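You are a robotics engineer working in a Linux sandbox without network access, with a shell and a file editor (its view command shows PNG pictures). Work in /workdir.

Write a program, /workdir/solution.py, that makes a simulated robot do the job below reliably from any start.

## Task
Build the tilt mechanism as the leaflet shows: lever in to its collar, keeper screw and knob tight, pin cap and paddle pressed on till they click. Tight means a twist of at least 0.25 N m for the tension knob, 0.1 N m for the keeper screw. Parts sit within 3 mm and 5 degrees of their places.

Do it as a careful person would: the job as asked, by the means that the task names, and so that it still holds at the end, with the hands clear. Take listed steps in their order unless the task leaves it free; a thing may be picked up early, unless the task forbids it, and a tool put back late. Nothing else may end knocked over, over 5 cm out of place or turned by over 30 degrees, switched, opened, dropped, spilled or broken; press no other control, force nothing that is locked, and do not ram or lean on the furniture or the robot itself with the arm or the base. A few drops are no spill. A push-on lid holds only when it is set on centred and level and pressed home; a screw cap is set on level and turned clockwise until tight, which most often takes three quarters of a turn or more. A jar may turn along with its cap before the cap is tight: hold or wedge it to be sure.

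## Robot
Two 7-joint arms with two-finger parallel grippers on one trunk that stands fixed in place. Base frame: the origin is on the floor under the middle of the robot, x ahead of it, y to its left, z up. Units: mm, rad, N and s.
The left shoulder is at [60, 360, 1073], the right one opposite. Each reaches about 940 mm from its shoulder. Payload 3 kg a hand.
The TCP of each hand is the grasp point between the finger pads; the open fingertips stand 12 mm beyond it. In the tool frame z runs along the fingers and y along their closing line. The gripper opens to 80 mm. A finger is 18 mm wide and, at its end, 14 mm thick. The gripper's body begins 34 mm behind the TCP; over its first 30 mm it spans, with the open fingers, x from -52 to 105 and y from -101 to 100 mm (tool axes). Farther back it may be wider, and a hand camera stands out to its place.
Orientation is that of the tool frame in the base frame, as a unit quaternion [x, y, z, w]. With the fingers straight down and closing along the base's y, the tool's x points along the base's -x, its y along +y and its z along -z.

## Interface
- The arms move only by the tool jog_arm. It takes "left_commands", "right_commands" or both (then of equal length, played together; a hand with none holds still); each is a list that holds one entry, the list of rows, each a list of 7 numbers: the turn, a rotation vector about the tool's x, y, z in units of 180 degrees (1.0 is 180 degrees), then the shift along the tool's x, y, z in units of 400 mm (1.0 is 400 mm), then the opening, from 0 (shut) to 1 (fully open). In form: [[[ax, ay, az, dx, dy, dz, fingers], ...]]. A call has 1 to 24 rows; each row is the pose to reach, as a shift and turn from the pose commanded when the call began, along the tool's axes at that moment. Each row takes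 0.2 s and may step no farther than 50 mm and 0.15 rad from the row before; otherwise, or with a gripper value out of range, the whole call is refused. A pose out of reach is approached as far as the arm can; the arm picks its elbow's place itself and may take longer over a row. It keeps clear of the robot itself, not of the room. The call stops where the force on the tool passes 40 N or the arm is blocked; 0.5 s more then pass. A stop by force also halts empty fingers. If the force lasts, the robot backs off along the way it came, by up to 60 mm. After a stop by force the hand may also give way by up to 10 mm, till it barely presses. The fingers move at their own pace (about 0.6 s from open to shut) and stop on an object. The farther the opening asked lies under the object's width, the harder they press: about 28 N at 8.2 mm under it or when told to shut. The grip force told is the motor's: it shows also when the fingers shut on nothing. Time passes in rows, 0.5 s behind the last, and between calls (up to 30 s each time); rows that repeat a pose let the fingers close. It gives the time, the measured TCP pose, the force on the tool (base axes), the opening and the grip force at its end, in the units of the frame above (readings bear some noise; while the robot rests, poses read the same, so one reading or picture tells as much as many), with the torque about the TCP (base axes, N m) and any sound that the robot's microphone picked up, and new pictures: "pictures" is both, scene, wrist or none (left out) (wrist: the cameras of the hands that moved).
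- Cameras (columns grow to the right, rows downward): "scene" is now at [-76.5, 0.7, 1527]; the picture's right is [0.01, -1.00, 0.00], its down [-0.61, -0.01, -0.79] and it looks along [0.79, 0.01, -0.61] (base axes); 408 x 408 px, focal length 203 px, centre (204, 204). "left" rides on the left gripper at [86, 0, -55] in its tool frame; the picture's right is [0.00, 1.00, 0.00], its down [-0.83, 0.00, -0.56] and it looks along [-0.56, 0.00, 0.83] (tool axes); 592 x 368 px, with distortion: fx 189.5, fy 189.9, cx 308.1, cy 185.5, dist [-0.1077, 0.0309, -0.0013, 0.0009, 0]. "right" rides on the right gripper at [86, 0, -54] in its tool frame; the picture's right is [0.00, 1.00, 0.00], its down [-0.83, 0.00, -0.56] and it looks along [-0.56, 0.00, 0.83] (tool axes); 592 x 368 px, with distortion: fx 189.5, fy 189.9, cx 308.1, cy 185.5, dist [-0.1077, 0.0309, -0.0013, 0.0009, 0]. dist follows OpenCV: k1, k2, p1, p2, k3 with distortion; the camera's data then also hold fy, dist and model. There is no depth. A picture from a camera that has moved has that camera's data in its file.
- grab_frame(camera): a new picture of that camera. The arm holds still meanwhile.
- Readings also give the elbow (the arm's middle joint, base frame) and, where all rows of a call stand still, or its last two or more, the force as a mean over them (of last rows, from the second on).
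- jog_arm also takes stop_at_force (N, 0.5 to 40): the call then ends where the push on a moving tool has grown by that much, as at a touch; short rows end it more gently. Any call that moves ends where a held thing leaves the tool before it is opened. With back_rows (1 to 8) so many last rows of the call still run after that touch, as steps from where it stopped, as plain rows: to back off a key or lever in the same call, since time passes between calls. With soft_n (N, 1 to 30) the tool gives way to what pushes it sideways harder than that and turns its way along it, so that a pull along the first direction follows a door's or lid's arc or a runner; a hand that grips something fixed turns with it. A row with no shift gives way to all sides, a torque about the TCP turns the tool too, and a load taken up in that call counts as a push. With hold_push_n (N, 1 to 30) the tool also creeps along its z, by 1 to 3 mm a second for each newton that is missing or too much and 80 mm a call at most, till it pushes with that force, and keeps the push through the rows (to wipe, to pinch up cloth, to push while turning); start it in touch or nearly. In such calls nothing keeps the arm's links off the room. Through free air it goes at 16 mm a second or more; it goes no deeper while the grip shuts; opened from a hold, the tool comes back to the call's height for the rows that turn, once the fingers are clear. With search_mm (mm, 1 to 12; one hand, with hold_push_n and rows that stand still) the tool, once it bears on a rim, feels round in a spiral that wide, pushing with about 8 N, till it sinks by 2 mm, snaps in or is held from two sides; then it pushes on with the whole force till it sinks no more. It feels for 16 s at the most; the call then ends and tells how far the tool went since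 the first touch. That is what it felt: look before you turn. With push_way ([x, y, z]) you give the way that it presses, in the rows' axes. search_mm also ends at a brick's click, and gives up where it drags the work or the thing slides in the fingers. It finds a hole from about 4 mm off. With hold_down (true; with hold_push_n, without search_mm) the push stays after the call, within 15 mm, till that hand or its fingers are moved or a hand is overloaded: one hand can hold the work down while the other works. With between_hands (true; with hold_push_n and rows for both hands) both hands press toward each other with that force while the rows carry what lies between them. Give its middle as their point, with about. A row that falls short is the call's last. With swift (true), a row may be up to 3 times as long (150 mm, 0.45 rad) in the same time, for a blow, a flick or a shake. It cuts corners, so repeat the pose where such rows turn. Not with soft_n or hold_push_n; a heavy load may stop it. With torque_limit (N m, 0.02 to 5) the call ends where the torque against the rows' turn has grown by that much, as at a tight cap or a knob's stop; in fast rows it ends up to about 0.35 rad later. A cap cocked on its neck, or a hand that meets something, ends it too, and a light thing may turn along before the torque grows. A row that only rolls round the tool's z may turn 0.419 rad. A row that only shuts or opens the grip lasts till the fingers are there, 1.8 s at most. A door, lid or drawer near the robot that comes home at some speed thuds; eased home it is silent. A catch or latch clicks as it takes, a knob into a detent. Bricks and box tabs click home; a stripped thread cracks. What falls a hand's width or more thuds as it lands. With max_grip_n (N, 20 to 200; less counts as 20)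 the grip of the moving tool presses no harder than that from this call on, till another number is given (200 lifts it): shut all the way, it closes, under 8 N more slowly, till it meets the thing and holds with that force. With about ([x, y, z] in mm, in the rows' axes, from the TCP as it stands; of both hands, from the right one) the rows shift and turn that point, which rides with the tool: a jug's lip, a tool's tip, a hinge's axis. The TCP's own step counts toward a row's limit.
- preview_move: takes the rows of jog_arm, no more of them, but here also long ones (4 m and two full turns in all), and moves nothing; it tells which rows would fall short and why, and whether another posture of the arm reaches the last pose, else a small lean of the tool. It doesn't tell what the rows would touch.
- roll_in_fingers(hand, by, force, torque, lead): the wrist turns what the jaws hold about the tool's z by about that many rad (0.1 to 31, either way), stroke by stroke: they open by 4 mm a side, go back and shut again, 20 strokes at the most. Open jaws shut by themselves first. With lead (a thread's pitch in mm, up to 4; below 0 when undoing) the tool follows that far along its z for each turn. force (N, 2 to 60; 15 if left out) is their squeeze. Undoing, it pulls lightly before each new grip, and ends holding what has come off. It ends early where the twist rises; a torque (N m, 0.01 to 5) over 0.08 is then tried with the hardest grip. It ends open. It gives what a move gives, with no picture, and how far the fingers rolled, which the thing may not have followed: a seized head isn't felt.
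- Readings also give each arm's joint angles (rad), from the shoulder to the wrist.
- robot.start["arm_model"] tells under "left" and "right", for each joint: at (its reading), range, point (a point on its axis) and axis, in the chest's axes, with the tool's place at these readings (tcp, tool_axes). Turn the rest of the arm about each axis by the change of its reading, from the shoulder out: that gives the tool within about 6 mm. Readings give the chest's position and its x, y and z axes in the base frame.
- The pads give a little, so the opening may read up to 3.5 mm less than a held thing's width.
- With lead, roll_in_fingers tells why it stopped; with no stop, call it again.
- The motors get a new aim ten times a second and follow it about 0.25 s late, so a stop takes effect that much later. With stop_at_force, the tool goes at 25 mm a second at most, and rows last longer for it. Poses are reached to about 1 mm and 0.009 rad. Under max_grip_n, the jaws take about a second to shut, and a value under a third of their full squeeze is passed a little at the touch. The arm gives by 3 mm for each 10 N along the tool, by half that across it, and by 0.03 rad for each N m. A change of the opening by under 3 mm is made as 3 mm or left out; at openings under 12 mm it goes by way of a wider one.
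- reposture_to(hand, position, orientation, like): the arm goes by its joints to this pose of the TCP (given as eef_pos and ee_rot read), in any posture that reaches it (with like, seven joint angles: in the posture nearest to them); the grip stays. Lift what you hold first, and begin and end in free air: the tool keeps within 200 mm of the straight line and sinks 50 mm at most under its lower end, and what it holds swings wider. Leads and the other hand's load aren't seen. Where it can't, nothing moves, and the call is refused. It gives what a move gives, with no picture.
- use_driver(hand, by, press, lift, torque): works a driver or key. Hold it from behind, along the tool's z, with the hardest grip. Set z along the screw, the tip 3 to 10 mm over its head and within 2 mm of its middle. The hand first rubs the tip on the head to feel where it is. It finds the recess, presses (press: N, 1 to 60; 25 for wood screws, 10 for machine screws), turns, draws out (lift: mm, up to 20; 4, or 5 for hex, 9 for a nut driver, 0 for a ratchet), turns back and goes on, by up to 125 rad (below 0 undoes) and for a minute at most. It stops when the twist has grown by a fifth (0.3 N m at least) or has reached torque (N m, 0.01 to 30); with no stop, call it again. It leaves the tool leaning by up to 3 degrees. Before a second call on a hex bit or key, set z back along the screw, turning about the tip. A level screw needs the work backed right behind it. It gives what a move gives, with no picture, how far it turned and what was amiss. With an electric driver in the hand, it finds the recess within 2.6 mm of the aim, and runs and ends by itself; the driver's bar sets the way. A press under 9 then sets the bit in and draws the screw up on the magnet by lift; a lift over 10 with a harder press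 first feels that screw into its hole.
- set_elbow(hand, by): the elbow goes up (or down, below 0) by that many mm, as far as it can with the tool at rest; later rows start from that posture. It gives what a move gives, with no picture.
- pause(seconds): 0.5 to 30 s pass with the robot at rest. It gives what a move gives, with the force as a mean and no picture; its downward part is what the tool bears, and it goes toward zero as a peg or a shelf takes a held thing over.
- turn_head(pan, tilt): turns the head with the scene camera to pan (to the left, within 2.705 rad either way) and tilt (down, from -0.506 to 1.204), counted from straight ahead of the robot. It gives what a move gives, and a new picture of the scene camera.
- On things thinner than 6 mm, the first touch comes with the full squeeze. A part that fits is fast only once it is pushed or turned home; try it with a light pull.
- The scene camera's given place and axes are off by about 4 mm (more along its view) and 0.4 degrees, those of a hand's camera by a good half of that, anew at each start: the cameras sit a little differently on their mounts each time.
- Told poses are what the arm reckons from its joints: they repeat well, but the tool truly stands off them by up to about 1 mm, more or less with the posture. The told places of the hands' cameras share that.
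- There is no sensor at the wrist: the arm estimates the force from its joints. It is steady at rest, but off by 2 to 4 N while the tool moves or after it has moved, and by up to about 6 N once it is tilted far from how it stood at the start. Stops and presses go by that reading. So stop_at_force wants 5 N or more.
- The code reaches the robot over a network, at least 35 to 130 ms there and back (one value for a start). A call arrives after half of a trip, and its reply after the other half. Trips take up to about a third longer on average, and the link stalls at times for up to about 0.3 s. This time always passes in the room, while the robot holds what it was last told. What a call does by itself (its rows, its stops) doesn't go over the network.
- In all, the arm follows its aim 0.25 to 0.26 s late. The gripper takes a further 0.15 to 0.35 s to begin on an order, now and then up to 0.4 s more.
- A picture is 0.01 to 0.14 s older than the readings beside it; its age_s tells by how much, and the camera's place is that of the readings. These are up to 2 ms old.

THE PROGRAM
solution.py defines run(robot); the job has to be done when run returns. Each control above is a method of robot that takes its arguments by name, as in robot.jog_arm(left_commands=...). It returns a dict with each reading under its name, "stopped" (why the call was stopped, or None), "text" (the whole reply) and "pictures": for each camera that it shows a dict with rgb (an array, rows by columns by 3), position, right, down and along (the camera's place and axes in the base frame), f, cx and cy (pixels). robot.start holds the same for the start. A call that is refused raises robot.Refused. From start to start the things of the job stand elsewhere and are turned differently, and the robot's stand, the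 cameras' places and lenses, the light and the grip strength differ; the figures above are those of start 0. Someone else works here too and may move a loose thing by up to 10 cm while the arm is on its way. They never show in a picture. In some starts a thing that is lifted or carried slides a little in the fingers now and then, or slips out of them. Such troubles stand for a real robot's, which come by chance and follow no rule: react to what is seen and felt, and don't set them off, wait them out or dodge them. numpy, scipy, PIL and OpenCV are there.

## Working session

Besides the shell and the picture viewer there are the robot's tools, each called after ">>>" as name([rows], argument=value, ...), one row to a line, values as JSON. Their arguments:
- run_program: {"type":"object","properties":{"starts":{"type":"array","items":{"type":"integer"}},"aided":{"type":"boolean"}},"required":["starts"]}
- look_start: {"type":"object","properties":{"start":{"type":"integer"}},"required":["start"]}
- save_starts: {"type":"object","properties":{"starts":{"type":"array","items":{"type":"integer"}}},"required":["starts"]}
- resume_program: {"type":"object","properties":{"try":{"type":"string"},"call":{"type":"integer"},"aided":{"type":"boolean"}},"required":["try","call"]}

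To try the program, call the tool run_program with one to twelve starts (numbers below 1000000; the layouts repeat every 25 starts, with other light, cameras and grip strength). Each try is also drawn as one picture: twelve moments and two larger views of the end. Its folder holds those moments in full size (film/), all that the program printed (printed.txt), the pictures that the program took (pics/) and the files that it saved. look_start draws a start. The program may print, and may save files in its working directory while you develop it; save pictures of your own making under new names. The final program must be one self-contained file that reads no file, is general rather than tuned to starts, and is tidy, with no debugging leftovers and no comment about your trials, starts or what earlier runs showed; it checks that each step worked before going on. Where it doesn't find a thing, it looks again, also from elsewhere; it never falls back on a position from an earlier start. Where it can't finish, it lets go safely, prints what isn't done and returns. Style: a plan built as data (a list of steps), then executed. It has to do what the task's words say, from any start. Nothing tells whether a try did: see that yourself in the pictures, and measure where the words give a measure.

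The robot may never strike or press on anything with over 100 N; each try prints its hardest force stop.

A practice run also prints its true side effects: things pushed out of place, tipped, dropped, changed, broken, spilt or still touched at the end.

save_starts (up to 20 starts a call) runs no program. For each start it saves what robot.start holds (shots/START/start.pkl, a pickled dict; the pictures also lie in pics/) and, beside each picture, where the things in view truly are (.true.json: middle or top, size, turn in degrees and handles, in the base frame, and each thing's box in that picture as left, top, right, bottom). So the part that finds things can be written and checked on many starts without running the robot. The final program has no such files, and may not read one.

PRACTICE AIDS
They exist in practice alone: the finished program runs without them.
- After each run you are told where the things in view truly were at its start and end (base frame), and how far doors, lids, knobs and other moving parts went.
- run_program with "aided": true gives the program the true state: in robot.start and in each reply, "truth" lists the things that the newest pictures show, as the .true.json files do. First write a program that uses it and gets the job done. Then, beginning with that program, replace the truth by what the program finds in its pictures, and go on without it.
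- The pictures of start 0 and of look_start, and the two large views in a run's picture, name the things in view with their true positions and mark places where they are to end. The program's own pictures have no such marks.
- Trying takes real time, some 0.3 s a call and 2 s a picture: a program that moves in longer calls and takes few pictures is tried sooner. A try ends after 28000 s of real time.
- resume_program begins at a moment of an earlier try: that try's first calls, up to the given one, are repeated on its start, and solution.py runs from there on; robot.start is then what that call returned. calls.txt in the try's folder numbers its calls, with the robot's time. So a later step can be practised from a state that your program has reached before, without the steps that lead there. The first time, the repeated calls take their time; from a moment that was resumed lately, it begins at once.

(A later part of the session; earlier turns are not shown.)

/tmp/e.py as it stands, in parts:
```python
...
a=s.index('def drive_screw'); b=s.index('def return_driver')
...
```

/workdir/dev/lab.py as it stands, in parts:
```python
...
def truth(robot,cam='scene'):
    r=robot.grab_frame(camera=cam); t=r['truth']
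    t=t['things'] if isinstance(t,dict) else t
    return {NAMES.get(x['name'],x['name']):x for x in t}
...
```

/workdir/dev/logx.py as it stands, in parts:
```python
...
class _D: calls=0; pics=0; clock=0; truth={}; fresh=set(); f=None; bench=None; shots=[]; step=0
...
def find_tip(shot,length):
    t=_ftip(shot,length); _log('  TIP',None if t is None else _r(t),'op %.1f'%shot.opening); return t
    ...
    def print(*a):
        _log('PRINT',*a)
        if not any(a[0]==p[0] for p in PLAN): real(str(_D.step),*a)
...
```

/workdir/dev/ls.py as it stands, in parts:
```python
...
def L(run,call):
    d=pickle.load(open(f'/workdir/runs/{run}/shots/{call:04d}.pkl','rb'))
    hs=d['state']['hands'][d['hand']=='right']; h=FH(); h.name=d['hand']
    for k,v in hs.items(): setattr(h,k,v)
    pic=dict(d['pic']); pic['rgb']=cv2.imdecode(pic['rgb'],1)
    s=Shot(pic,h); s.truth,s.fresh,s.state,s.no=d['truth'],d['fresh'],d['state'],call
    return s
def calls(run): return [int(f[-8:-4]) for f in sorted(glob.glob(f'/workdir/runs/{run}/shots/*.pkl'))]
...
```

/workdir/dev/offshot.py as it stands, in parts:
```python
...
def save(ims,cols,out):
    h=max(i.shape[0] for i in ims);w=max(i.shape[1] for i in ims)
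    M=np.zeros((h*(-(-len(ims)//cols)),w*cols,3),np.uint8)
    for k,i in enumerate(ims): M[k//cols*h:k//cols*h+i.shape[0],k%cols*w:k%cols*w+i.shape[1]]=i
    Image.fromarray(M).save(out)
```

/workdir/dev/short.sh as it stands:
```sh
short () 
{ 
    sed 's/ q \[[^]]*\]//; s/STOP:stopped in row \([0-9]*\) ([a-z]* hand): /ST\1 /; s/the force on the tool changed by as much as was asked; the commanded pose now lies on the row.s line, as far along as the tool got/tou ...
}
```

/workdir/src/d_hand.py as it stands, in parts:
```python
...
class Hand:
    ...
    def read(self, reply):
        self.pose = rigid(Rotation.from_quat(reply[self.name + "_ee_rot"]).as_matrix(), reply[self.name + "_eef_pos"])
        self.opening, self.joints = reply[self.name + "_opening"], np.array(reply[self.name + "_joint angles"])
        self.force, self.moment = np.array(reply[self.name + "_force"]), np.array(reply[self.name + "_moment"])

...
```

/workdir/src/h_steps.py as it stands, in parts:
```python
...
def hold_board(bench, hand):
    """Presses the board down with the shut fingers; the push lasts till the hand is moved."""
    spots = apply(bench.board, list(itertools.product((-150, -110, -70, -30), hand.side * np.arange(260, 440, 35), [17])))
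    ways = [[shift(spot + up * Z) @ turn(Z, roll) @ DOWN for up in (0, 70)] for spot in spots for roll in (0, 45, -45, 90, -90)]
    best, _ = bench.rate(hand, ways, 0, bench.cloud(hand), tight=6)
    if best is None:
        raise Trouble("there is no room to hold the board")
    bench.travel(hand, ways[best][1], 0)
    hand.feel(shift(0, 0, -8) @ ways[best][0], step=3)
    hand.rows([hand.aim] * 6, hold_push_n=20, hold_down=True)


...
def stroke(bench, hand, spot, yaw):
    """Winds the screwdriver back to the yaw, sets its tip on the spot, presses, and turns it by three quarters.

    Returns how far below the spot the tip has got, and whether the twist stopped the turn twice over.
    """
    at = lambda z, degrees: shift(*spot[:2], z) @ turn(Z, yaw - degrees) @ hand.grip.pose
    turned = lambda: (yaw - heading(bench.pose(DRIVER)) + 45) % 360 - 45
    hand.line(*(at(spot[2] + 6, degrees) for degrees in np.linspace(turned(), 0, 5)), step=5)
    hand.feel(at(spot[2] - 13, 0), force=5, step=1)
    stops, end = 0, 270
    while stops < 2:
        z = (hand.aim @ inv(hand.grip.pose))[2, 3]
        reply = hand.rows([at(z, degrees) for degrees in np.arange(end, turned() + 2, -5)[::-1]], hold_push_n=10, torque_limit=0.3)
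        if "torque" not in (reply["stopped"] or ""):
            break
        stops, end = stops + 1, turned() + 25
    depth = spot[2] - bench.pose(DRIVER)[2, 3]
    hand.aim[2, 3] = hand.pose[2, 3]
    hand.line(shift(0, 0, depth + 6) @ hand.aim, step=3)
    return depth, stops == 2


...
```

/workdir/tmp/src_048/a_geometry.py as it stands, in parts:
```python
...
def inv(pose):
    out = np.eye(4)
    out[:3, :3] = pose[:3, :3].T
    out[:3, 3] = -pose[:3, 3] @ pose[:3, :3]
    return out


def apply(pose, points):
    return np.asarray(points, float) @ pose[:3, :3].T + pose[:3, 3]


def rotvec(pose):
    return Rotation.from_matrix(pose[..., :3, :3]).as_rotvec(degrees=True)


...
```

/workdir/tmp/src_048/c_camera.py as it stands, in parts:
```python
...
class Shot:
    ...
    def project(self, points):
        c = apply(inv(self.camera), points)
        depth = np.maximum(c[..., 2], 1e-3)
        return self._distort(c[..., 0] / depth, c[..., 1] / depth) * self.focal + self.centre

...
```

```bash
cd /workdir; . dev/short.sh; sed -e 's/hold_push_n/hp/; s/torque_limit/tl/; s/lab>drive_screw>//; s/STOP:stopped in//; s/(left hand).*//' runs/050*/log.txt | cut -c1-200 | head -48; cat dev/ls.py; ls runs/050_start52/shots
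```

```text
 410    0.0 PRINT skip
 410    0.0 ==== STEP 0 <lambda> cpu 1
 410    0.0 PRINT skip
 410    0.0 ==== STEP 0 <lambda> cpu 1
 410    0.0 PRINT skip
 410    0.0 ==== STEP 0 <lambda> cpu 1
 410    0.0 PRINT skip
 410    0.0 ==== STEP 0 <lambda> cpu 1
 410    0.0 PRINT skip
 410    0.0 ==== STEP 0 <lambda> cpu 1
 410    0.0 PRINT skip
 410    0.0 ==== STEP 0 <lambda> cpu 1
 410    0.0 PRINT skip
 410    0.0 ==== STEP 0 <lambda> cpu 1
 410    0.0 PRINT skip
 410    0.0 ==== STEP 0 <lambda> cpu 1
 410    0.0 PRINT skip
 410    0.0 ==== STEP 0 <lambda> cpu 1
 410    0.0 PRINT skip
 410    0.0 ==== STEP 0 <lambda> cpu 1
 410    0.0 PRINT skip
 410    0.0 ==== STEP 0 <lambda> cpu 1
 410    0.0 PRINT skip
 410    0.0 ==== STEP 0 <lambda> cpu 1
 410    0.0 PRINT skip
 410    0.0 ==== STEP 0 <lambda> cpu 1
 410    0.0 PRINT skip
 410    0.0 ==== STEP 0 <lambda> cpu 1
 410    0.0 PRINT lab
 410    0.0 ==== STEP 14 lab cpu 1
 410    0.0 ==== STEP -1 drive_screw cpu 1
 411  937.0 l jog_ {left: 1, saf: np.float64(12.068503626573163)} p [630.2, 120.0, 1027.7] z [-0.03, -0.0, -1.0] F [-1.4, -0.7, -0.7] op 28.4 q [0.3, 0.3, 0.1, 1.8, -0.0, 1.1, -0.0]   approach>travel>
 412  937.0 l LOOK take_aim
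 412  937.0   FIT fit_plate plate shots [412] sup 0.53 n 539 moved [0.1, 0.0, -1.2] turned [0.0, 0.0, 0.0] err[-0.2, -0.0, -1.1] dyaw -0.2 tilt 0
 413  941.7 l jog_ {left: 20} p [630.4, 120.0, 1009.8] z [-0.0, -0.03, -1.0] F [-1.7, -0.2, -0.7] op 28.4 q [0.4, 0.3, -0.0, 1.9, 0.0, 1.0, 1.5]   stroke>stroke
 414  944.8 l jog_ {left: 20, saf: 5} p [630.9, 120.8, 1001.4] z [-0.0, -0.03, -1.0] F [-1.7, 0.5, -1.5] op 28.4 q [0.4, 0.3, -0.0, 1.9, 0.0, 1.0, 1.5]  row 13 
 415  950.2 l jog_ {left: 24, hp: 10, tl: 0.3} p [630.6, 118.1, 1000.9] z [-0.02, 0.02, -1.0] F [-0.8, -0.5, 10.4] op 28.4 q [0.2, 0.3, 0.2, 1.9, -0.1, 1.0, -0.5]   stroke>stroke
 416  955.6 l jog_ {left: 24, hp: 10, tl: 0.3} p [629.6, 119.1, 1000.4] z [0.03, 0.02, -1.0] F [-3.9, -0.4, 7.9] op 28.4 q [-0.0, 0.3, 0.4, 1.9, -0.2, 1.0, -2.5]   stroke>stroke
 417  957.7 l jog_ {left: 6, hp: 10, tl: 0.3} p [630.0, 118.7, 1000.3] z [0.03, 0.0, -1.0] F [-2.9, -0.9, 9.1] op 28.4 q [-0.1, 0.3, 0.5, 1.9, -0.2, 1.0, -3.0]   stroke>stroke
 418  958.9 l jog_ {left: 3} p [630.2, 119.5, 1004.1] z [0.03, 0.0, -1.0] F [-2.2, -0.1, -1.4] op 28.4 q [-0.1, 0.3, 0.5, 1.9, -0.2, 1.0, -3.0]   stroke>stroke
 419  958.9 l LOOK stroke
 419  958.9   STROKE depth 2.8 False spot [630.2, 120.1, 818.8] screw [630.0, 121.0, 810.0] -99.0 0 op 28.4
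 420  964.4 l jog_ {left: 24} p [630.1, 119.9, 1006.6] z [-0.03, 0.0, -1.0] F [-1.5, 0.0, -0.7] op 28.4 q [0.2, 0.3, 0.2, 1.9, -0.0, 1.0, -0.1]   stroke>stroke
 421  967.6 l jog_ {left: 13} p [630.2, 120.1, 1007.7] z [0.0, -0.03, -1.0] F [-1.7, -0.6, -1.4] op 28.4 q [0.4, 0.3, -0.0, 1.9, 0.0, 1.0, 1.5]   stroke>stroke
 422  970.1 l jog_ {left: 19, saf: 5} p [629.8, 120.2, 1001.1] z [-0.0, -0.02, -1.0] F [-1.1, 0.4, -1.0] op 28.4 q [0.4, 0.3, -0.0, 1.9, 0.0, 1.0, 1.5]  row 10 
 423  975.4 l jog_ {left: 24, hp: 10, tl: 0.3} p [631.1, 118.7, 1000.1] z [-0.02, 0.01, -1.0] F [-2.2, -1.7, 9.5] op 28.4 q [0.2, 0.3, 0.2, 1.9, -0.1, 1.0, -0.5]   stroke>stroke
 424  980.8 l jog_ {left: 24, hp: 10, tl: 0.3} p [630.9, 118.7, 999.6] z [0.02, 0.01, -1.0] F [-2.8, -0.9, 10.7] op 28.4 q [-0.0, 0.3, 0.5, 1.9, -0.2, 1.0, -2.5]   stroke>stroke
 425  982.5 l jog_ {left: 6, hp: 10, tl: 0.3} p [630.2, 118.5, 999.6] z [0.03, 0.0, -1.0] F [-2.0, -0.9, 8.3] op 28.4 q [-0.1, 0.3, 0.6, 1.9, -0.2, 1.0, -3.0]   stroke>stroke
"""exec(open('dev/ls.py').read()): L(run,call) -> Shot with .truth .state ; bench_at(run,call)"""
exec(open('/workdir/dev/base.py').read())
from PIL import Image
class FH:
    shapes={}; shape=Hand.shape
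def L(run,call):
    d=pickle.load(open(f'/workdir/runs/{run}/shots/{call:04d}.pkl','rb'))
    hs=d['state']['hands'][d['hand']=='right']; h=FH(); h.name=d['hand']
    for k,v in hs.items(): setattr(h,k,v)
    pic=dict(d['pic']); pic['rgb']=cv2.imdecode(pic['rgb'],1)
    s=Shot(pic,h); s.truth,s.fresh,s.state,s.no=d['truth'],d['fresh'],d['state'],call
    return s
def calls(run): return [int(f[-8:-4]) for f in sorted(glob.glob(f'/workdir/runs/{run}/shots/*.pkl'))]
def bench_at(run,call=None,step=None):
    class Rb: start=pickle.load(open(f'/workdir/runs/{run}/start.pkl','rb'))
    B=Bench(Rb); s=L(run,call).state if call else pickle.load(open(f'/workdir/runs/{run}/state{step:02d}.pkl','rb'))
    B.poses,B.mounted,B.missing,B.homes=s["poses"],s["mounted"],s.get("missing",{}),s.get("homes",{})
    for h,d in zip(B.hands,s['hands']):
        for k in('mount','wood','held','barred','aim','asked','lens','pose','joints','opening'): setattr(h,k,d[k])
        h.grip=d['grip'] and Grip(**d['grip'])
    return B
def TC(s,n): return np.array(s.truth[n]['centre'],float)
exec(open('/workdir/dev/offshot.py').read().split('def overlay')[1].join(['def overlay','']))
_bench_at=bench_at
def bench_at(*a,**k):
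    B=_bench_at(*a,**k)
    for n,p in B.poses.items(): B.poses[n]=rigid(p[:3,:3],p[:3,3])
    for n,p in B.mounted.items(): B.mounted[n]=rigid(p[:3,:3],p[:3,3])
    return B
0412.pkl
0419.pkl
0427.pkl
0435.pkl
0443.pkl
0451.pkl
0459.pkl
0467.pkl
0475.pkl
0483.pkl
0491.pkl
0499.pkl
0507.pkl
0509.pkl
```

```bash
cd /workdir; sed -e 's/hold_push_n/hp/; s/torque_limit/tl/; s/lab>drive_screw>//; s/STOP:stopped in//; s/(left hand).*//' runs/049*/log.txt | grep -v "jog_ {left: 18\|jog_ {left: 24\|jog_ {left: 12" | cut -c1-220 | head -60; grep -n "def find_tip" -A32 src/c_camera2.py; grep -n "DRIVER" src/b_*.py | cut -c1-260
```

```text
 410    0.0 PRINT skip
 410    0.0 ==== STEP 0 <lambda> cpu 2
 410    0.0 PRINT skip
 410    0.0 ==== STEP 0 <lambda> cpu 2
 410    0.0 PRINT skip
 410    0.0 ==== STEP 0 <lambda> cpu 2
 410    0.0 PRINT skip
 410    0.0 ==== STEP 0 <lambda> cpu 2
 410    0.0 PRINT skip
 410    0.0 ==== STEP 0 <lambda> cpu 2
 410    0.0 PRINT skip
 410    0.0 ==== STEP 0 <lambda> cpu 2
 410    0.0 PRINT skip
 410    0.0 ==== STEP 0 <lambda> cpu 2
 410    0.0 PRINT skip
 410    0.0 ==== STEP 0 <lambda> cpu 2
 410    0.0 PRINT skip
 410    0.0 ==== STEP 0 <lambda> cpu 2
 410    0.0 PRINT skip
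 410    0.0 ==== STEP 0 <lambda> cpu 2
 410    0.0 PRINT skip
 410    0.0 ==== STEP 0 <lambda> cpu 2
 410    0.0 PRINT skip
 410    0.0 ==== STEP 0 <lambda> cpu 2
 410    0.0 PRINT skip
 410    0.0 ==== STEP 0 <lambda> cpu 2
 410    0.0 PRINT skip
 410    0.0 ==== STEP 0 <lambda> cpu 2
 410    0.0 PRINT lab
 410    0.0 ==== STEP 14 lab cpu 2
 411    0.0 l LOOK lab>take_aim
 411    0.0   FIT fit_plate plate shots [411] sup 0.54 n 555 moved [0.1, -0.1, -1.1] turned [-0.0, -0.0, -0.1] err[-0.2, -0.1, -1.0] dyaw -0.3 tilt 0
 411    0.0 axis [630.2, 120.2, 818.8] tip [-4.8, 2.5, 184.3]
 412    0.0 l LOOK lab>tell
 412    0.0 TELL start [630.0, 121.0, 810.0] 171.0 0 drv [625.0, 116.0, 930.0] 87
 413  936.9 l jog_ {left: 2} p [624.7, 119.4, 1018.7] z [-0.0, 0.0, -1.0] F [-1.9, -0.2, -1.3] op 28.4 q [0.3, 0.2, 0.1, 1.9, -0.0, 1.0, 0.0]   lab
 415  943.9 l jog_ {left: 16, saf: 5} p [630.5, 114.5, 1003.0] z [0.0, 0.01, -1.0] F [-0.7, -0.7, -0.6] op 28.4 q [0.4, 0.3, -0.0, 1.9, 0.0, 1.0, 1.6]   lab>feel
 418  956.3 PRINT 0 land [0.2, 0.7, -0.0] | z -2.0 y 0.3 M 0.03 F 8 | z -2.5 y 1.4 M 0.16 F 8 | z -2.5 y 1.9 M 0.12 F 9 op 28.4
 419  956.3 l LOOK lab>tell
 419  956.3 TELL stroke [630.0, 121.0, 810.0] -100.0 0 drv [636.0, 124.0, 917.0] 87
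 420  957.4 l jog_ {left: 2} p [635.5, 119.8, 1000.4] z [0.0, -0.01, -1.0] F [-1.7, -0.3, 0.0] op 28.4 q [-0.1, 0.3, 0.5, 1.9, -0.2, 1.0, -3.0]   lab
 422  966.0 l jog_ {left: 13} p [630.4, 114.1, 1003.2] z [0.0, 0.0, -1.0] F [-1.4, -1.0, -1.6] op 28.4 q [0.4, 0.3, -0.0, 1.9, -0.0, 1.0, 1.6]   lab
 423  967.9 l jog_ {left: 16, saf: 5} p [630.6, 115.1, 1001.7] z [-0.0, 0.01, -1.0] F [-0.5, -1.5, -1.2] op 28.4 q [0.4, 0.3, -0.0, 1.9, -0.0, 1.0, 1.5]  row 7 
 426  985.1 PRINT 1 land [-0.4, 1.2, -1.3] | z -1.7 y 0.4 M 0.03 F 7 | z -2.8 y 1.6 M 0.01 F 7 | z -3.0 y 1.6 M 0.11 F 10 op 28.4
 427  985.1 l LOOK lab>tell
 427  985.1 TELL stroke [630.0, 121.0, 809.0] 72.0 0 drv [635.0, 124.0, 916.0] 87
 428  986.2 l jog_ {left: 2} p [636.1, 120.1, 1000.1] z [-0.0, -0.01, -1.0] F [-3.1, -1.7, 1.0] op 28.4 q [-0.1, 0.3, 0.6, 1.9, -0.2, 1.0, -3.0]   lab
 430  994.7 l jog_ {left: 13} p [630.5, 114.9, 1002.8] z [-0.0, 0.0, -1.0] F [-0.6, 0.5, -1.2] op 28.4 q [0.4, 0.3, 0.0, 1.9, -0.0, 1.0, 1.6]   lab
 431  996.7 l jog_ {left: 16, saf: 5} p [630.0, 115.1, 999.9] z [-0.0, 0.01, -1.0] F [-0.9, 0.1, 0.4] op 28.4 q [0.4, 0.3, 0.0, 1.9, -0.0, 1.0, 1.6]  row 7 
 434 1011.5 PRINT 2 land [-1.1, 1.2, -3.1] | z -3.2 y 0.8 M 0.22 F 10 | z -3.7 y 2.0 M 0.10 F 9 | z -4.0 y 1.5 M 0.09 F 11 op 28.4
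 435 1011.5 l LOOK lab>tell
 435 1011.5 TELL stroke [631.0, 121.0, 808.0] 168.0 0 drv [636.0, 124.0, 916.0] 87
 436 1012.6 l jog_ {left: 2} p [635.6, 120.4, 999.1] z [0.0, -0.01, -1.0] F [-2.3, -1.4, 2.5] op 28.4 q [-0.1, 0.3, 0.6, 1.9, -0.2, 1.0, -3.0]   lab
 438 1021.2 l jog_ {left: 13} p [630.6, 115.7, 1001.9] z [0.0, -0.0, -1.0] F [-2.1, -0.5, -0.6] op 28.4 q [0.4, 0.3, 0.0, 1.9, -0.0, 1.0, 1.6]   lab
 439 1022.6 l jog_ {left: 16, saf: 5} p [630.7, 114.6, 1002.6] z [0.0, -0.0, -1.0] F [-2.0, -1.4, -0.7] op 28.4 q [0.4, 0.3, 0.0, 1.9, -0.0, 1.0, 1.6]  row 4 
 442 1037.7 PRINT 3 land [0.4, -0.5, -0.5] | z -1.0 y -0.7 M 0.21 F 9 | z -1.1 y 0.4 M 0.09 F 9 | z -1.6 y -0.1 M 0.01 F 9 op 28.4
 443 1037.7 l LOOK lab>tell
 443 1037.7 TELL stroke [631.0, 121.0, 808.0] -76.0 0 drv [636.0, 125.0, 918.0] 86
 444 1038.8 l jog_ {left: 2} p [635.6, 120.1, 1001.6] z [0.0, -0.0, -1.0] F [-1.0, 0.3, 0.1] op 28.4 q [-0.1, 0.3, 0.6, 1.9, -0.2, 1.0, -3.0]   lab
 446 1047.3 l jog_ {left: 13} p [629.9, 114.8, 1005.0] z [0.01, 0.0, -1.0] F [-1.7, -0.8, -0.9] op 28.4 q [0.4, 0.3, 0.0, 1.9, -0.0, 1.0, 1.6]   lab
211:def find_tip(shot, length):
212-    """The tip of the held screwdriver in the tool's frame, or None: the dark spot in which its shiny shaft ends."""
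213-    tone = shot.smooth.mean(2)
214-    dark = cv2.GaussianBlur(np.log((cv2.medianBlur(np.uint8(tone), 15) + np.float32(15.5)) / (tone + 15)), (0, 0), 0.6)
215-    tips = np.array(list(itertools.product(np.arange(-25, 25, 0.25), np.arange(-15, 15, 0.25), [length])))
216-    at = lambda share, side=0: shot.sample(dark, shot.project(apply(shot.tool, tips * share + side * Y)), cv2.INTER_CUBIC)
217-    shaft = np.mean([np.minimum(at(share), 0.08) for share in np.arange(0.7, 0.96, 0.03)], 0)
218-    merit = at(0.99) + shaft - np.maximum(at(1.06), 0) - (at(0.99, 4.5) + at(0.99, -4.5)) / 2
219-    return tips[merit.argmax()] if merit.max() > 0.17 else None
220-
221-
222-def find_board(shots):
223-    xy = cells((450, -750), (1070, 850))
224-    ground = np.dstack([xy, np.full(xy.shape[:2], BOARD)])
225-    wood = Evidence(shots).agreement("wood", ground)
226-    best = cv2.blur(wood, (int(900 / CELL), int(350 / CELL)), borderType=cv2.BORDER_CONSTANT).argmax()
227-    pose = shift(ground.reshape(-1, 3)[best])
228-    return fit(SHAPES["board"], pose, shots, (8, 8, 0, 0, 0, 2), (8, 6, 4, 3, 2, 1.5), axes=pose)
src/b_parts.py:74:DRIVER = "screwdriver"
src/b_parts.py:92:    DRIVER: Part("right", [("red", 104, 126), ("dark", 126, 192)], [(4, 0)], 7.5,
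src/b_parts.py:136:        (DRIVER, Y, 33, along(149, 175, 125), (8, 3)),
```

```bash
cd /workdir; sed -e 's/hold_push_n/hp/; s/torque_limit/tl/; s/lab>drive_screw>//; s/STOP:stopped in//; s/(left hand).*//' runs/050*/log.txt | sed -n 49,76p | cut -c1-170; grep "PRINT [0-9]\|TELL" runs/049*/log.txt | cut -c1-170 | tail -14
cat > /tmp/v.py <<'E'
exec(open('/workdir/dev/ls.py').read())
ims=[]
for run in ('049_start52','050_start52'):
  for c in calls(run):
    s=L(run,c); t=s.truth['screwdriver']
    G=s.state['hands'][0]['grip']['pose']; tip=inv(G)[:3,3]
    C=apply(inv(s.tool),t['centre'])
    print(run,c,'centre in tool',C.round(1),'tilt',t['tilt'],'tip seen',[None if (x:=find_tip(s,l)) is None else x.round(1) for l in (184.3,188.3)])
    if run[:3]=='050':
        p=s.project(apply(s.tool,tip)[None])[0].astype(int); im=s.rgb[max(p[1]-30,0):p[1]+30,p[0]-35:p[0]+35]
        ims.append(cv2.resize(np.uint8(im),(350,300),interpolation=cv2.INTER_CUBIC))
ims=ims[:12]
Image.fromarray(np.vstack([np.hstack(ims[i:i+4]) for i in range(0,12,4)])).save('/tmp/a.png')
E
OMP_NUM_THREADS=1 python3 /tmp/v.py
```

```text
 426  983.9 l jog_ {left: 4} p [629.6, 119.6, 1004.0] z [0.03, 0.0, -1.0] F [-2.0, -1.5, -2.1] op 28.4 q [-0.1, 0.3, 0.6, 1.9, -0.2, 1.0, -3.0]   stroke>stroke
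 427  983.9 l LOOK stroke
 427  983.9   STROKE depth 3.5 False spot [630.2, 120.1, 818.8] screw [630.0, 121.0, 809.0] -9.0 0 op 28.4
 428  989.4 l jog_ {left: 24} p [630.5, 120.2, 1006.3] z [-0.02, 0.0, -1.0] F [-1.2, -0.8, -1.4] op 28.4 q [0.2, 0.3, 0.2, 1.9, -0.1, 1.0, -0.1]   stroke>stroke
 429  992.6 l jog_ {left: 13} p [630.6, 120.2, 1007.3] z [0.0, -0.03, -1.0] F [-1.1, -0.2, -2.1] op 28.4 q [0.4, 0.3, 0.0, 1.9, 0.0, 1.0, 1.5]   stroke>stroke
 430  994.6 l jog_ {left: 19, saf: 5} p [630.1, 120.0, 1002.6] z [0.0, -0.03, -1.0] F [-2.1, 0.3, 1.1] op 28.4 q [0.4, 0.3, 0.0, 1.9, 0.0, 1.0, 1.5]  row 7 
 431 1000.0 l jog_ {left: 24, hp: 10, tl: 0.3} p [630.7, 118.9, 1002.3] z [-0.02, 0.01, -1.0] F [-1.6, -1.1, 9.0] op 28.4 q [0.2, 0.3, 0.3, 1.9, -0.1, 1.0, -0.5]   stroke
 432 1005.3 l jog_ {left: 24, hp: 10, tl: 0.3} p [631.2, 119.8, 1001.9] z [0.02, 0.02, -1.0] F [-2.9, 0.3, 8.6] op 28.4 q [-0.1, 0.3, 0.5, 1.9, -0.2, 1.0, -2.5]   stroke>
 433 1007.1 l jog_ {left: 6, hp: 10, tl: 0.3} p [629.9, 119.4, 1001.8] z [0.03, 0.0, -1.0] F [-0.5, -1.4, 9.5] op 28.4 q [-0.1, 0.3, 0.6, 1.9, -0.2, 1.0, -3.0]   stroke>s
 434 1008.2 l jog_ {left: 3} p [630.4, 119.8, 1003.6] z [0.03, 0.0, -1.0] F [-1.6, -1.3, -1.7] op 28.4 q [-0.1, 0.3, 0.6, 1.9, -0.2, 1.0, -3.0]   stroke>stroke
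 435 1008.2 l LOOK stroke
 435 1008.2   STROKE depth 1.3 False spot [630.2, 120.1, 818.8] screw [631.0, 121.0, 808.0] 82.0 0 op 28.4
 436 1013.7 l jog_ {left: 24} p [630.2, 120.2, 1006.1] z [-0.03, 0.0, -1.0] F [-1.3, -1.3, -1.8] op 28.4 q [0.2, 0.3, 0.2, 1.9, -0.1, 1.0, -0.1]   stroke>stroke
 437 1016.9 l jog_ {left: 13} p [630.1, 119.7, 1007.5] z [0.0, -0.03, -1.0] F [-1.0, -0.4, -1.5] op 28.4 q [0.4, 0.3, 0.0, 1.9, 0.0, 1.0, 1.6]   stroke>stroke
 438 1018.5 l jog_ {left: 19, saf: 5} p [630.1, 119.3, 1006.4] z [0.0, -0.03, -1.0] F [-1.6, 0.1, -0.5] op 28.4 q [0.4, 0.3, 0.0, 1.9, 0.0, 1.0, 1.5]  row 5 
 439 1023.9 l jog_ {left: 24, hp: 10, tl: 0.3} p [630.7, 119.5, 1005.7] z [-0.03, 0.01, -1.0] F [-2.6, 0.9, 8.8] op 28.4 q [0.2, 0.3, 0.3, 1.9, -0.1, 1.0, -0.5]   stroke>
 440 1029.3 l jog_ {left: 24, hp: 10, tl: 0.3} p [630.7, 119.7, 1005.2] z [0.03, 0.02, -1.0] F [-2.1, -3.3, 8.0] op 28.4 q [-0.1, 0.3, 0.5, 1.9, -0.2, 1.0, -2.5]   stroke
 441 1031.0 l jog_ {left: 6, hp: 10, tl: 0.3} p [630.4, 119.4, 1005.1] z [0.04, 0.0, -1.0] F [-1.0, -1.0, 8.9] op 28.4 q [-0.1, 0.3, 0.6, 1.9, -0.2, 1.0, -3.0]   stroke>s
 442 1032.0 l jog_ {left: 2} p [630.2, 119.6, 1005.2] z [0.04, -0.0, -1.0] F [-0.6, -1.1, 3.7] op 28.4 q [-0.1, 0.3, 0.6, 1.9, -0.2, 1.0, -3.0]   stroke>stroke
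 443 1032.0 l LOOK stroke
 443 1032.0   STROKE depth -2.0 False spot [630.2, 120.1, 818.8] screw [631.0, 121.0, 807.0] 174.0 0 op 28.4
 444 1037.5 l jog_ {left: 24} p [630.9, 120.7, 1005.2] z [-0.02, 0.01, -1.0] F [-0.6, -0.2, -0.4] op 28.4 q [0.2, 0.3, 0.3, 1.9, -0.1, 1.0, -0.4]   stroke>stroke
 445 1041.5 l jog_ {left: 17} p [630.8, 120.4, 1006.4] z [-0.0, -0.03, -1.0] F [-1.9, 0.0, 0.5] op 28.4 q [0.4, 0.3, 0.0, 1.9, 0.0, 1.0, 1.6]   stroke>stroke
 446 1043.4 l jog_ {left: 19, saf: 5} p [631.2, 120.3, 1005.2] z [-0.0, -0.03, -1.0] F [-1.7, -0.3, 0.0] op 28.4 q [0.4, 0.3, 0.0, 1.9, 0.0, 1.0, 1.5]  row 7 
 447 1048.7 l jog_ {left: 24, hp: 10, tl: 0.3} p [631.6, 118.8, 1004.5] z [-0.03, 0.01, -1.0] F [-2.9, -1.3, 8.8] op 28.4 q [0.1, 0.3, 0.3, 1.8, -0.1, 1.0, -0.5]   stroke
 448 1054.1 l jog_ {left: 24, hp: 10, tl: 0.3} p [631.8, 118.7, 1003.6] z [0.03, 0.02, -1.0] F [-1.3, -0.3, 8.1] op 28.4 q [-0.1, 0.3, 0.5, 1.9, -0.2, 1.0, -2.5]   stroke
 449 1055.9 l jog_ {left: 6, hp: 10, tl: 0.3} p [631.3, 118.3, 1003.5] z [0.03, 0.0, -1.0] F [-2.5, -0.5, 9.1] op 28.4 q [-0.2, 0.3, 0.6, 1.9, -0.2, 1.0, -3.0]   stroke>s
 450 1056.8 l jog_ {left: 2} p [630.8, 120.1, 1004.1] z [0.03, 0.0, -1.0] F [-1.2, -0.1, -1.2] op 28.4 q [-0.2, 0.3, 0.6, 1.9, -0.2, 1.0, -3.0]   stroke>stroke
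 434 1011.5 PRINT 2 land [-1.1, 1.2, -3.1] | z -3.2 y 0.8 M 0.22 F 10 | z -3.7 y 2.0 M 0.10 F 9 | z -4.0 y 1.5 M 0.09 F 11 op 28.4
 435 1011.5 TELL stroke [631.0, 121.0, 808.0] 168.0 0 drv [636.0, 124.0, 916.0] 87
 442 1037.7 PRINT 3 land [0.4, -0.5, -0.5] | z -1.0 y -0.7 M 0.21 F 9 | z -1.1 y 0.4 M 0.09 F 9 | z -1.6 y -0.1 M 0.01 F 9 op 28.4
 443 1037.7 TELL stroke [631.0, 121.0, 808.0] -76.0 0 drv [636.0, 125.0, 918.0] 86
 450 1063.1 PRINT 4 land [0.7, 0.4, -1.3] | z -1.8 y -0.2 M -0.03 F 8 | z -2.1 y -0.3 M 0.11 F 9 | z -2.4 y -0.1 M 0.18 F 9 op 28.4
 451 1063.1 TELL stroke [631.0, 121.0, 807.0] 19.0 0 drv [635.0, 125.0, 917.0] 86
 458 1087.2 PRINT 5 land [-2.3, 1.3, -2.0] | z -2.3 y -0.3 M 0.07 F 10 | z -3.9 y 1.2 M 0.18 F 8 | z -4.3 y 0.5 M -0.06 F 9 op 28.4
 459 1087.2 TELL stroke [631.0, 121.0, 806.0] 162.0 0 drv [636.0, 124.0, 914.0] 87
 466 1111.5 PRINT 6 land [0.1, 0.7, -4.2] | z -4.5 y -0.3 M -0.04 F 10 | z -5.1 y 1.4 M 0.16 F 11 | z -5.5 y 0.9 M -0.06 F 8 op 28.4
 467 1111.5 TELL stroke [631.0, 121.0, 806.0] -103.0 0 drv [636.0, 124.0, 913.0] 87
 474 1137.9 PRINT 7 land [-0.5, 0.5, -5.4] | z -5.6 y -0.1 M -0.01 F 8 | z -6.1 y 1.8 M 0.03 F 10 | z -6.7 y 1.1 M 0.13 F 9 op 28.4
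 475 1137.9 TELL stroke [631.0, 121.0, 805.0] -12.0 0 drv [636.0, 124.0, 912.0] 87
 482 1160.0 PRINT 8 land [-0.3, 1.2, -6.4] | z -6.9 y -0.5 M 0.08 F 8 | z -7.3 y 0.5 M 0.16 F 8 | z -7.7 y 2.4 M 0.05 F -1 | stopped in row 4 (left hand): the torque grew
 483 1160.0 TELL stroke [631.0, 121.0, 804.0] 152.0 0 drv [629.0, 126.0, 912.0] 87
049_start52 411 centre in tool [-1.4 -3.3 83.3] tilt 87 tip seen [array([ -0.5,   3. , 184.3]), array([ -1.8,   2.8, 188.3])]
049_start52 412 centre in tool [-1.5 -3.4 83.3] tilt 87 tip seen [array([ -0.8,   3. , 184.3]), array([ -2.2,   3. , 188.3])]
049_start52 419 centre in tool [-2.4 -4.8 83.8] tilt 87 tip seen [array([ 24.8,   4.2, 184.3]), array([ 24.2,   4. , 188.3])]
049_start52 427 centre in tool [-3.  -4.5 84.3] tilt 87 tip seen [array([ 24.8,   4.2, 184.3]), array([ 24.2,   4.2, 188.3])]
049_start52 435 centre in tool [-2.7 -4.3 83.4] tilt 87 tip seen [array([ 24.2,   4. , 184.3]), array([ 23.2,   4. , 188.3])]
049_start52 443 centre in tool [-2.6 -5.  83.9] tilt 86 tip seen [array([ 24.8,   5.8, 184.3]), array([ 24.2,   5.8, 188.3])]
049_start52 451 centre in tool [-3.2 -4.3 84.1] tilt 86 tip seen [array([ 24.8,   6.2, 184.3]), array([ 24.2,   6.5, 188.3])]
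049_start52 459 centre in tool [-2.7 -3.9 85.2] tilt 87 tip seen [array([ 22.8,   5.2, 184.3]), array([ 21.8,   5.2, 188.3])]
049_start52 467 centre in tool [-3.1 -4.3 84.8] tilt 87 tip seen [array([ -7. ,   2.5, 184.3]), array([ -8.5,   2.5, 188.3])]
049_start52 475 centre in tool [-3.1 -4.6 84.8] tilt 87 tip seen [array([ 23. ,   4.8, 184.3]), array([ 22. ,   4.8, 188.3])]
049_start52 483 centre in tool [-2.  -4.2 84. ] tilt 87 tip seen [array([ -5.2,  13.8, 184.3]), array([ -6.8,  13.8, 188.3])]
050_start52 412 centre in tool [-1.2 -2.8 83.8] tilt 87 tip seen [array([ -6. ,   2.5, 184.3]), array([ -7.8,   2.5, 188.3])]
050_start52 419 centre in tool [-2.4 -4.1 83.3] tilt 86 tip seen [array([ 24.8,   6.8, 184.3]), array([ 24.8,   6.5, 188.3])]
050_start52 427 centre in tool [-2.1 -4.3 83.2] tilt 86 tip seen [array([ -3.8,   1.2, 184.3]), array([ 24.8,   5.8, 188.3])]
050_start52 435 centre in tool [-1.9 -4.8 83.9] tilt 85 tip seen [array([ -3.8,   1.2, 184.3]), array([ -5. ,   1.2, 188.3])]
050_start52 443 centre in tool [-2.2 -4.4 87.4] tilt 86 tip seen [array([ 24.2,   6. , 184.3]), array([ 23.2,   6.2, 188.3])]
050_start52 451 centre in tool [-3.2 -5.8 86.7] tilt 85 tip seen [array([ 24.8,   6.8, 184.3]), array([ 24.5,   6.5, 188.3])]
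050_start52 459 centre in tool [ 0.7 -1.4 86.3] tilt 88 tip seen [array([ 21.5,  -1. , 184.3]), array([ 20.5,  -1. , 188.3])]
050_start52 467 centre in tool [-3.4 -7.  84.2] tilt 84 tip seen [array([  8. , -10.8, 184.3]), array([ 24.8,   8. , 188.3])]
050_start52 475 centre in tool [-0.1 -2.1 84.7] tilt 88 tip seen [array([ -6.2,   3. , 184.3]), array([ -7.8,   3. , 188.3])]
050_start52 483 centre in tool [-6.  -5.  83.8] tilt 85 tip seen [array([ 10.2, -13.2, 184.3]), array([  9. , -13.5, 188.3])]
050_start52 491 centre in tool [ 1.5 -3.4 82.8] tilt 87 tip seen [array([ 10.8, -12.2, 184.3]), array([  9.5, -12.5, 188.3])]
050_start52 499 centre in tool [-6.9 -2.8 84. ] tilt 87 tip seen [array([  8.5, -10. , 184.3]), array([  7.5, -10.2, 188.3])]
050_start52 507 centre in tool [ 3.  -0.6 82.7] tilt 88 tip seen [array([  3.8,   8.2, 184.3]), array([  2.2,   8.2, 188.3])]
050_start52 509 centre in tool [ 2.7 -0.7 83.5] tilt 88 tip seen [array([  3.2,   8.2, 184.3]), array([  2. ,   8.2, 188.3])]
```

```bash
cd /workdir; cat > /tmp/v.py <<'E'
exec(open('/workdir/dev/ls.py').read())
for run in ('049_start52','050_start52'):
  for c in calls(run):
    s=L(run,c); h=s.state['hands'][0]; G=h['grip']['pose']
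    print(run,c,'tip by picture',(h['pose']@inv(G))[:3,3].round(1),'by aim',(h['aim']@inv(G))[:3,3].round(1),'tcp diff',(h['pose']-h['aim'])[:3,3].round(1),'rot',rotvec(h['pose']@inv(h['aim'])).round(2),h['doubt'].round(2))
E
OMP_NUM_THREADS=1 python3 /tmp/v.py
```

```text
049_start52 411 tip by picture [630.2 120.1 829. ] by aim [630.2 119.4 829.2] tcp diff [ 0.3  0.5 -0.2] rot [0.1 0.1 0. ] [0.3 0.1]
049_start52 412 tip by picture [630.2 120.2 829. ] by aim [630.2 119.4 829.2] tcp diff [ 0.3  0.6 -0.2] rot [0.1 0.1 0. ] [0.3 0.1]
049_start52 419 tip by picture [630.4 117.5 816.5] by aim [630.2 120.2 816.2] tcp diff [ 1.1 -1.2  0.3] rot [-0.5  0.3  0.2] [0.5 0.1]
049_start52 427 tip by picture [630.  117.9 816. ] by aim [630.2 120.2 815.7] tcp diff [ 0.8 -1.3  0.3] rot [-0.3  0.3  0.1] [0.8 0.1]
049_start52 435 tip by picture [630.7 117.6 815.2] by aim [630.2 120.2 814.7] tcp diff [ 1.5 -0.7  0.4] rot [-0.6  0.3 -0.2] [0.8 0.1]
049_start52 443 tip by picture [630.7 119.  817.6] by aim [630.2 120.2 817.2] tcp diff [ 1.  -1.1  0.4] rot [-0.   0.1  0. ] [0.8 0.1]
049_start52 451 tip by picture [630.6 119.7 816.8] by aim [630.2 120.2 816.4] tcp diff [ 0.8 -0.9  0.4] rot [0.1 0.1 0.4] [0.8 0.1]
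049_start52 459 tip by picture [631.8 118.1 814.9] by aim [630.2 120.2 814.5] tcp diff [ 1.1 -0.3  0.4] rot [-0.6 -0.2  0. ] [0.8 0.1]
049_start52 467 tip by picture [631.7 117.6 813.6] by aim [630.2 120.2 813.3] tcp diff [ 1.5 -0.9  0.3] rot [-0.5 -0.   0.1] [0.8 0.1]
049_start52 475 tip by picture [631.5 117.4 812.5] by aim [630.2 120.2 812.1] tcp diff [ 1.5 -1.3  0.4] rot [-0.4  0.1  0.2] [0.8 0.1]
049_start52 483 tip by picture [632.5 118.7 811.8] by aim [632.9 119.6 811. ] tcp diff [ 0.3 -0.2  0.8] rot [-0.2  0.2 -0. ] [1. 1.]
050_start52 412 tip by picture [630.5 120.1 843.4] by aim [630.1 120.1 843.7] tcp diff [ 0.2  0.1 -0.3] rot [-0.  -0.1  0.1] [0.2 0.1]
050_start52 419 tip by picture [630.1 119.2 819.9] by aim [630.2 119.9 822.4] tcp diff [ 0.1 -0.8 -2.6] rot [0.1 0.1 0. ] [0.5 0.1]
050_start52 427 tip by picture [629.5 118.7 819.8] by aim [629.9 119.9 822.4] tcp diff [ 0.2 -0.7 -2.5] rot [-0.1  0.2  0. ] [0.5 0.1]
050_start52 435 tip by picture [630.2 119.7 819.4] by aim [630.3 120.  822.2] tcp diff [ 0.5 -0.5 -2.8] rot [0.1 0.2 0.2] [0.5 0.1]
050_start52 443 tip by picture [631.1 118.5 821. ] by aim [630.3 119.8 823. ] tcp diff [ 0.3 -0.7 -1.9] rot [-0.2 -0.2  0. ] [0.5 0.1]
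050_start52 451 tip by picture [631.1 119.  820.3] by aim [631.1 120.1 822.5] tcp diff [ 0.1 -0.8 -2.2] rot [-0.1  0.   0.2] [0.5 0.1]
050_start52 459 tip by picture [631.2 120.1 819.8] by aim [631.2 120.6 821.9] tcp diff [ 0.8 -0.3 -2.1] rot [-0.1  0.2 -0. ] [0.5 0.5]
050_start52 467 tip by picture [630.6 120.3 819.8] by aim [631.2 120.3 821.9] tcp diff [ 0.1 -0.4 -2.1] rot [0.1 0.2 0.1] [0.6 0.2]
050_start52 475 tip by picture [630.3 118.6 819.3] by aim [630.7 118.8 819. ] tcp diff [ 0.4 -0.2  0.2] rot [-0.   0.3 -0. ] [1. 1.]
050_start52 483 tip by picture [628.8 118.8 819.4] by aim [629.  119.6 821.4] tcp diff [ 0.5 -0.7 -1.9] rot [-0.   0.2  0.1] [0.6 0.2]
050_start52 491 tip by picture [628.5 119.  819.3] by aim [629.  120.  821.8] tcp diff [ 0.2 -0.6 -2.5] rot [-0.1  0.2  0.1] [0.5 0.1]
050_start52 499 tip by picture [630.9 120.3 819.8] by aim [630.5 121.1 822.2] tcp diff [ 0.4 -0.5 -2.4] rot [-0.1  0.   0.2] [0.5 0.1]
050_start52 507 tip by picture [630.  118.3 819.2] by aim [629.9 119.  821.7] tcp diff [ 0.6  0.1 -2.5] rot [-0.2  0.1  0.1] [0.5 0.5]
050_start52 509 tip by picture [630.1 118.6 845.1] by aim [630.  119.1 845.9] tcp diff [ 0.7  0.2 -0.9] rot [-0.2  0.2  0.1] [0.4 0.3]
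```

View /tmp/a.png

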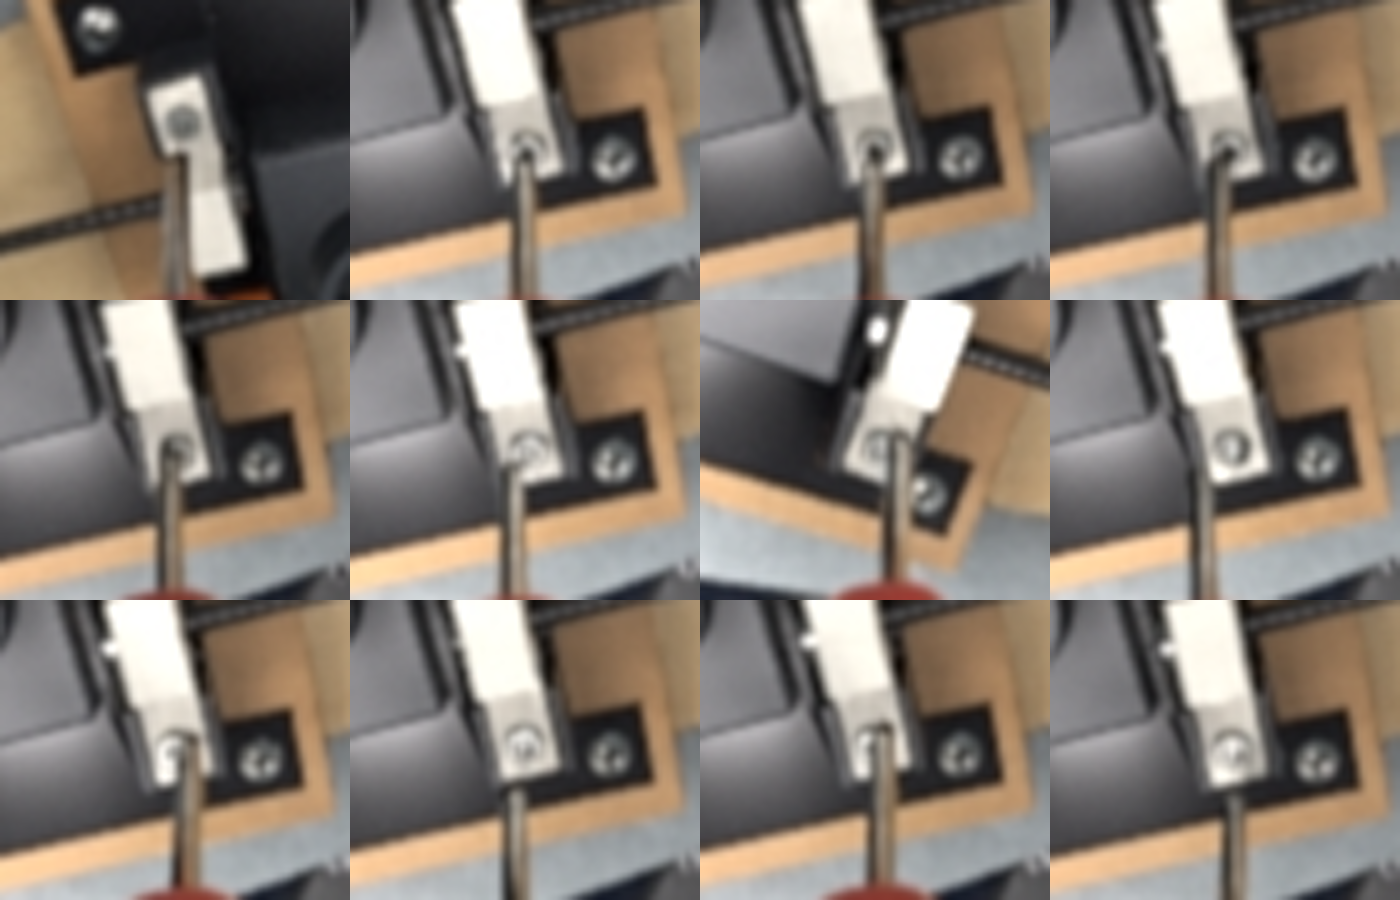

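```bash
cd /workdir; cat /tmp/p1.py; grep -n "^def approach" -A22 src/g_moves.py; grep -n "^def about" -A4 src/a_geometry.py; grep -n "^def fit_plate" -A12 src/f_sight.py; grep -n '"screw"' src/b_*.py | cut -c1-250
```

```text
import re
def sub(f,a,b,n=1):
    p='/workdir/src/'+f; s=open(p).read()
    assert s.count(a)>=1,(f,a)
    assert n==0 or s.count(a)==n,(f,a,s.count(a))
    open(p,'w').write(s.replace(a,b))
189:def approach(bench, hand, place):
190-    """Carries the load to where its way into the place begins; returns the turn that it has there."""
191-    cost, pose = access(bench, hand, hand.held, hand.move.grip, replace(place, rated={}), bench.cloud(hand))
192-    if cost == np.inf:
193-        raise Trouble(f"there is no room to place the {hand.held}")
194-    bench.travel(hand, shift(place.shifts[-1]) @ pose @ hand.grip.pose)
195-    return inv(place.pose) @ pose
196-
197-
198-def let_go(hand):
199-    hand.fingers(hand.grip.width + min(hand.grip.play, 8))
200-    hand.held = hand.grip = None
201-    hand.feel(hand.aim @ shift(0, 0, -45), force=12, step=5)
202-
203-
204-def set_down(bench, hand, place):
205-    name = hand.held
206-    spin = approach(bench, hand, replace(place, shifts=place.shifts[:2]))
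207-    check_load(bench, hand, hand.look())
208-    hand.feel(shift(0, 0, -4) @ place.pose @ spin @ hand.grip.pose, force=10 if name == "plate" else 5)
209-    bench.poses[name] = place.pose
210-    let_go(hand)
211-
104:def about(pose, point, rotation):
105-    return shift(point) @ rotation @ shift(-np.asarray(point)) @ pose
106-
107-
108-def blend(a, b, share):
128:def fit_plate(bench, pose, shots, slack, reaches):
129-    """Fits the plate, with what is on it, near the pose."""
130-    blockers = bench.things("plate", *bench.mounted) + [(SHAPES[name], pose @ seat) for name, seat in bench.mounted.items()]
131-    found = fit(SHAPES["plate"], pose, shots, (slack, slack, 1, 0, 0, slack / 2), reaches, blockers, pose)
132-    found.pose = grounded("plate", found.pose, BOARD)
133-    return found
134-
135-
136-def sight_plate(bench, hand, shots=()):
137-    """Measures the plate anew; if it is not where it was, looks for it around there."""
138-    plate = bench.poses["plate"]
139-    shots = list(shots) or views(bench, hand, "plate", plate, 1)
140-    found = fit_plate(bench, plate, shots, 2, (4, 3, 2, 1.5))
src/b_models.py:97:    "screw": Shape(1).turned((0, 2.35), (11.7, 2.35), (11.7, 4.8), (14.5, 4.8), (15.6, 3.7)),
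src/b_models.py:117:    "screw": shift(*SCREW_HOLE, 46.5),
src/b_parts.py:123:    "screw": Part("right", [("speck", 0, 99)], [(14, 0), INVERTED], 15,
src/b_parts.py:150:        ("screw", Y, 9.6, along(13.4), (9.6,), ASIDE)]:
```

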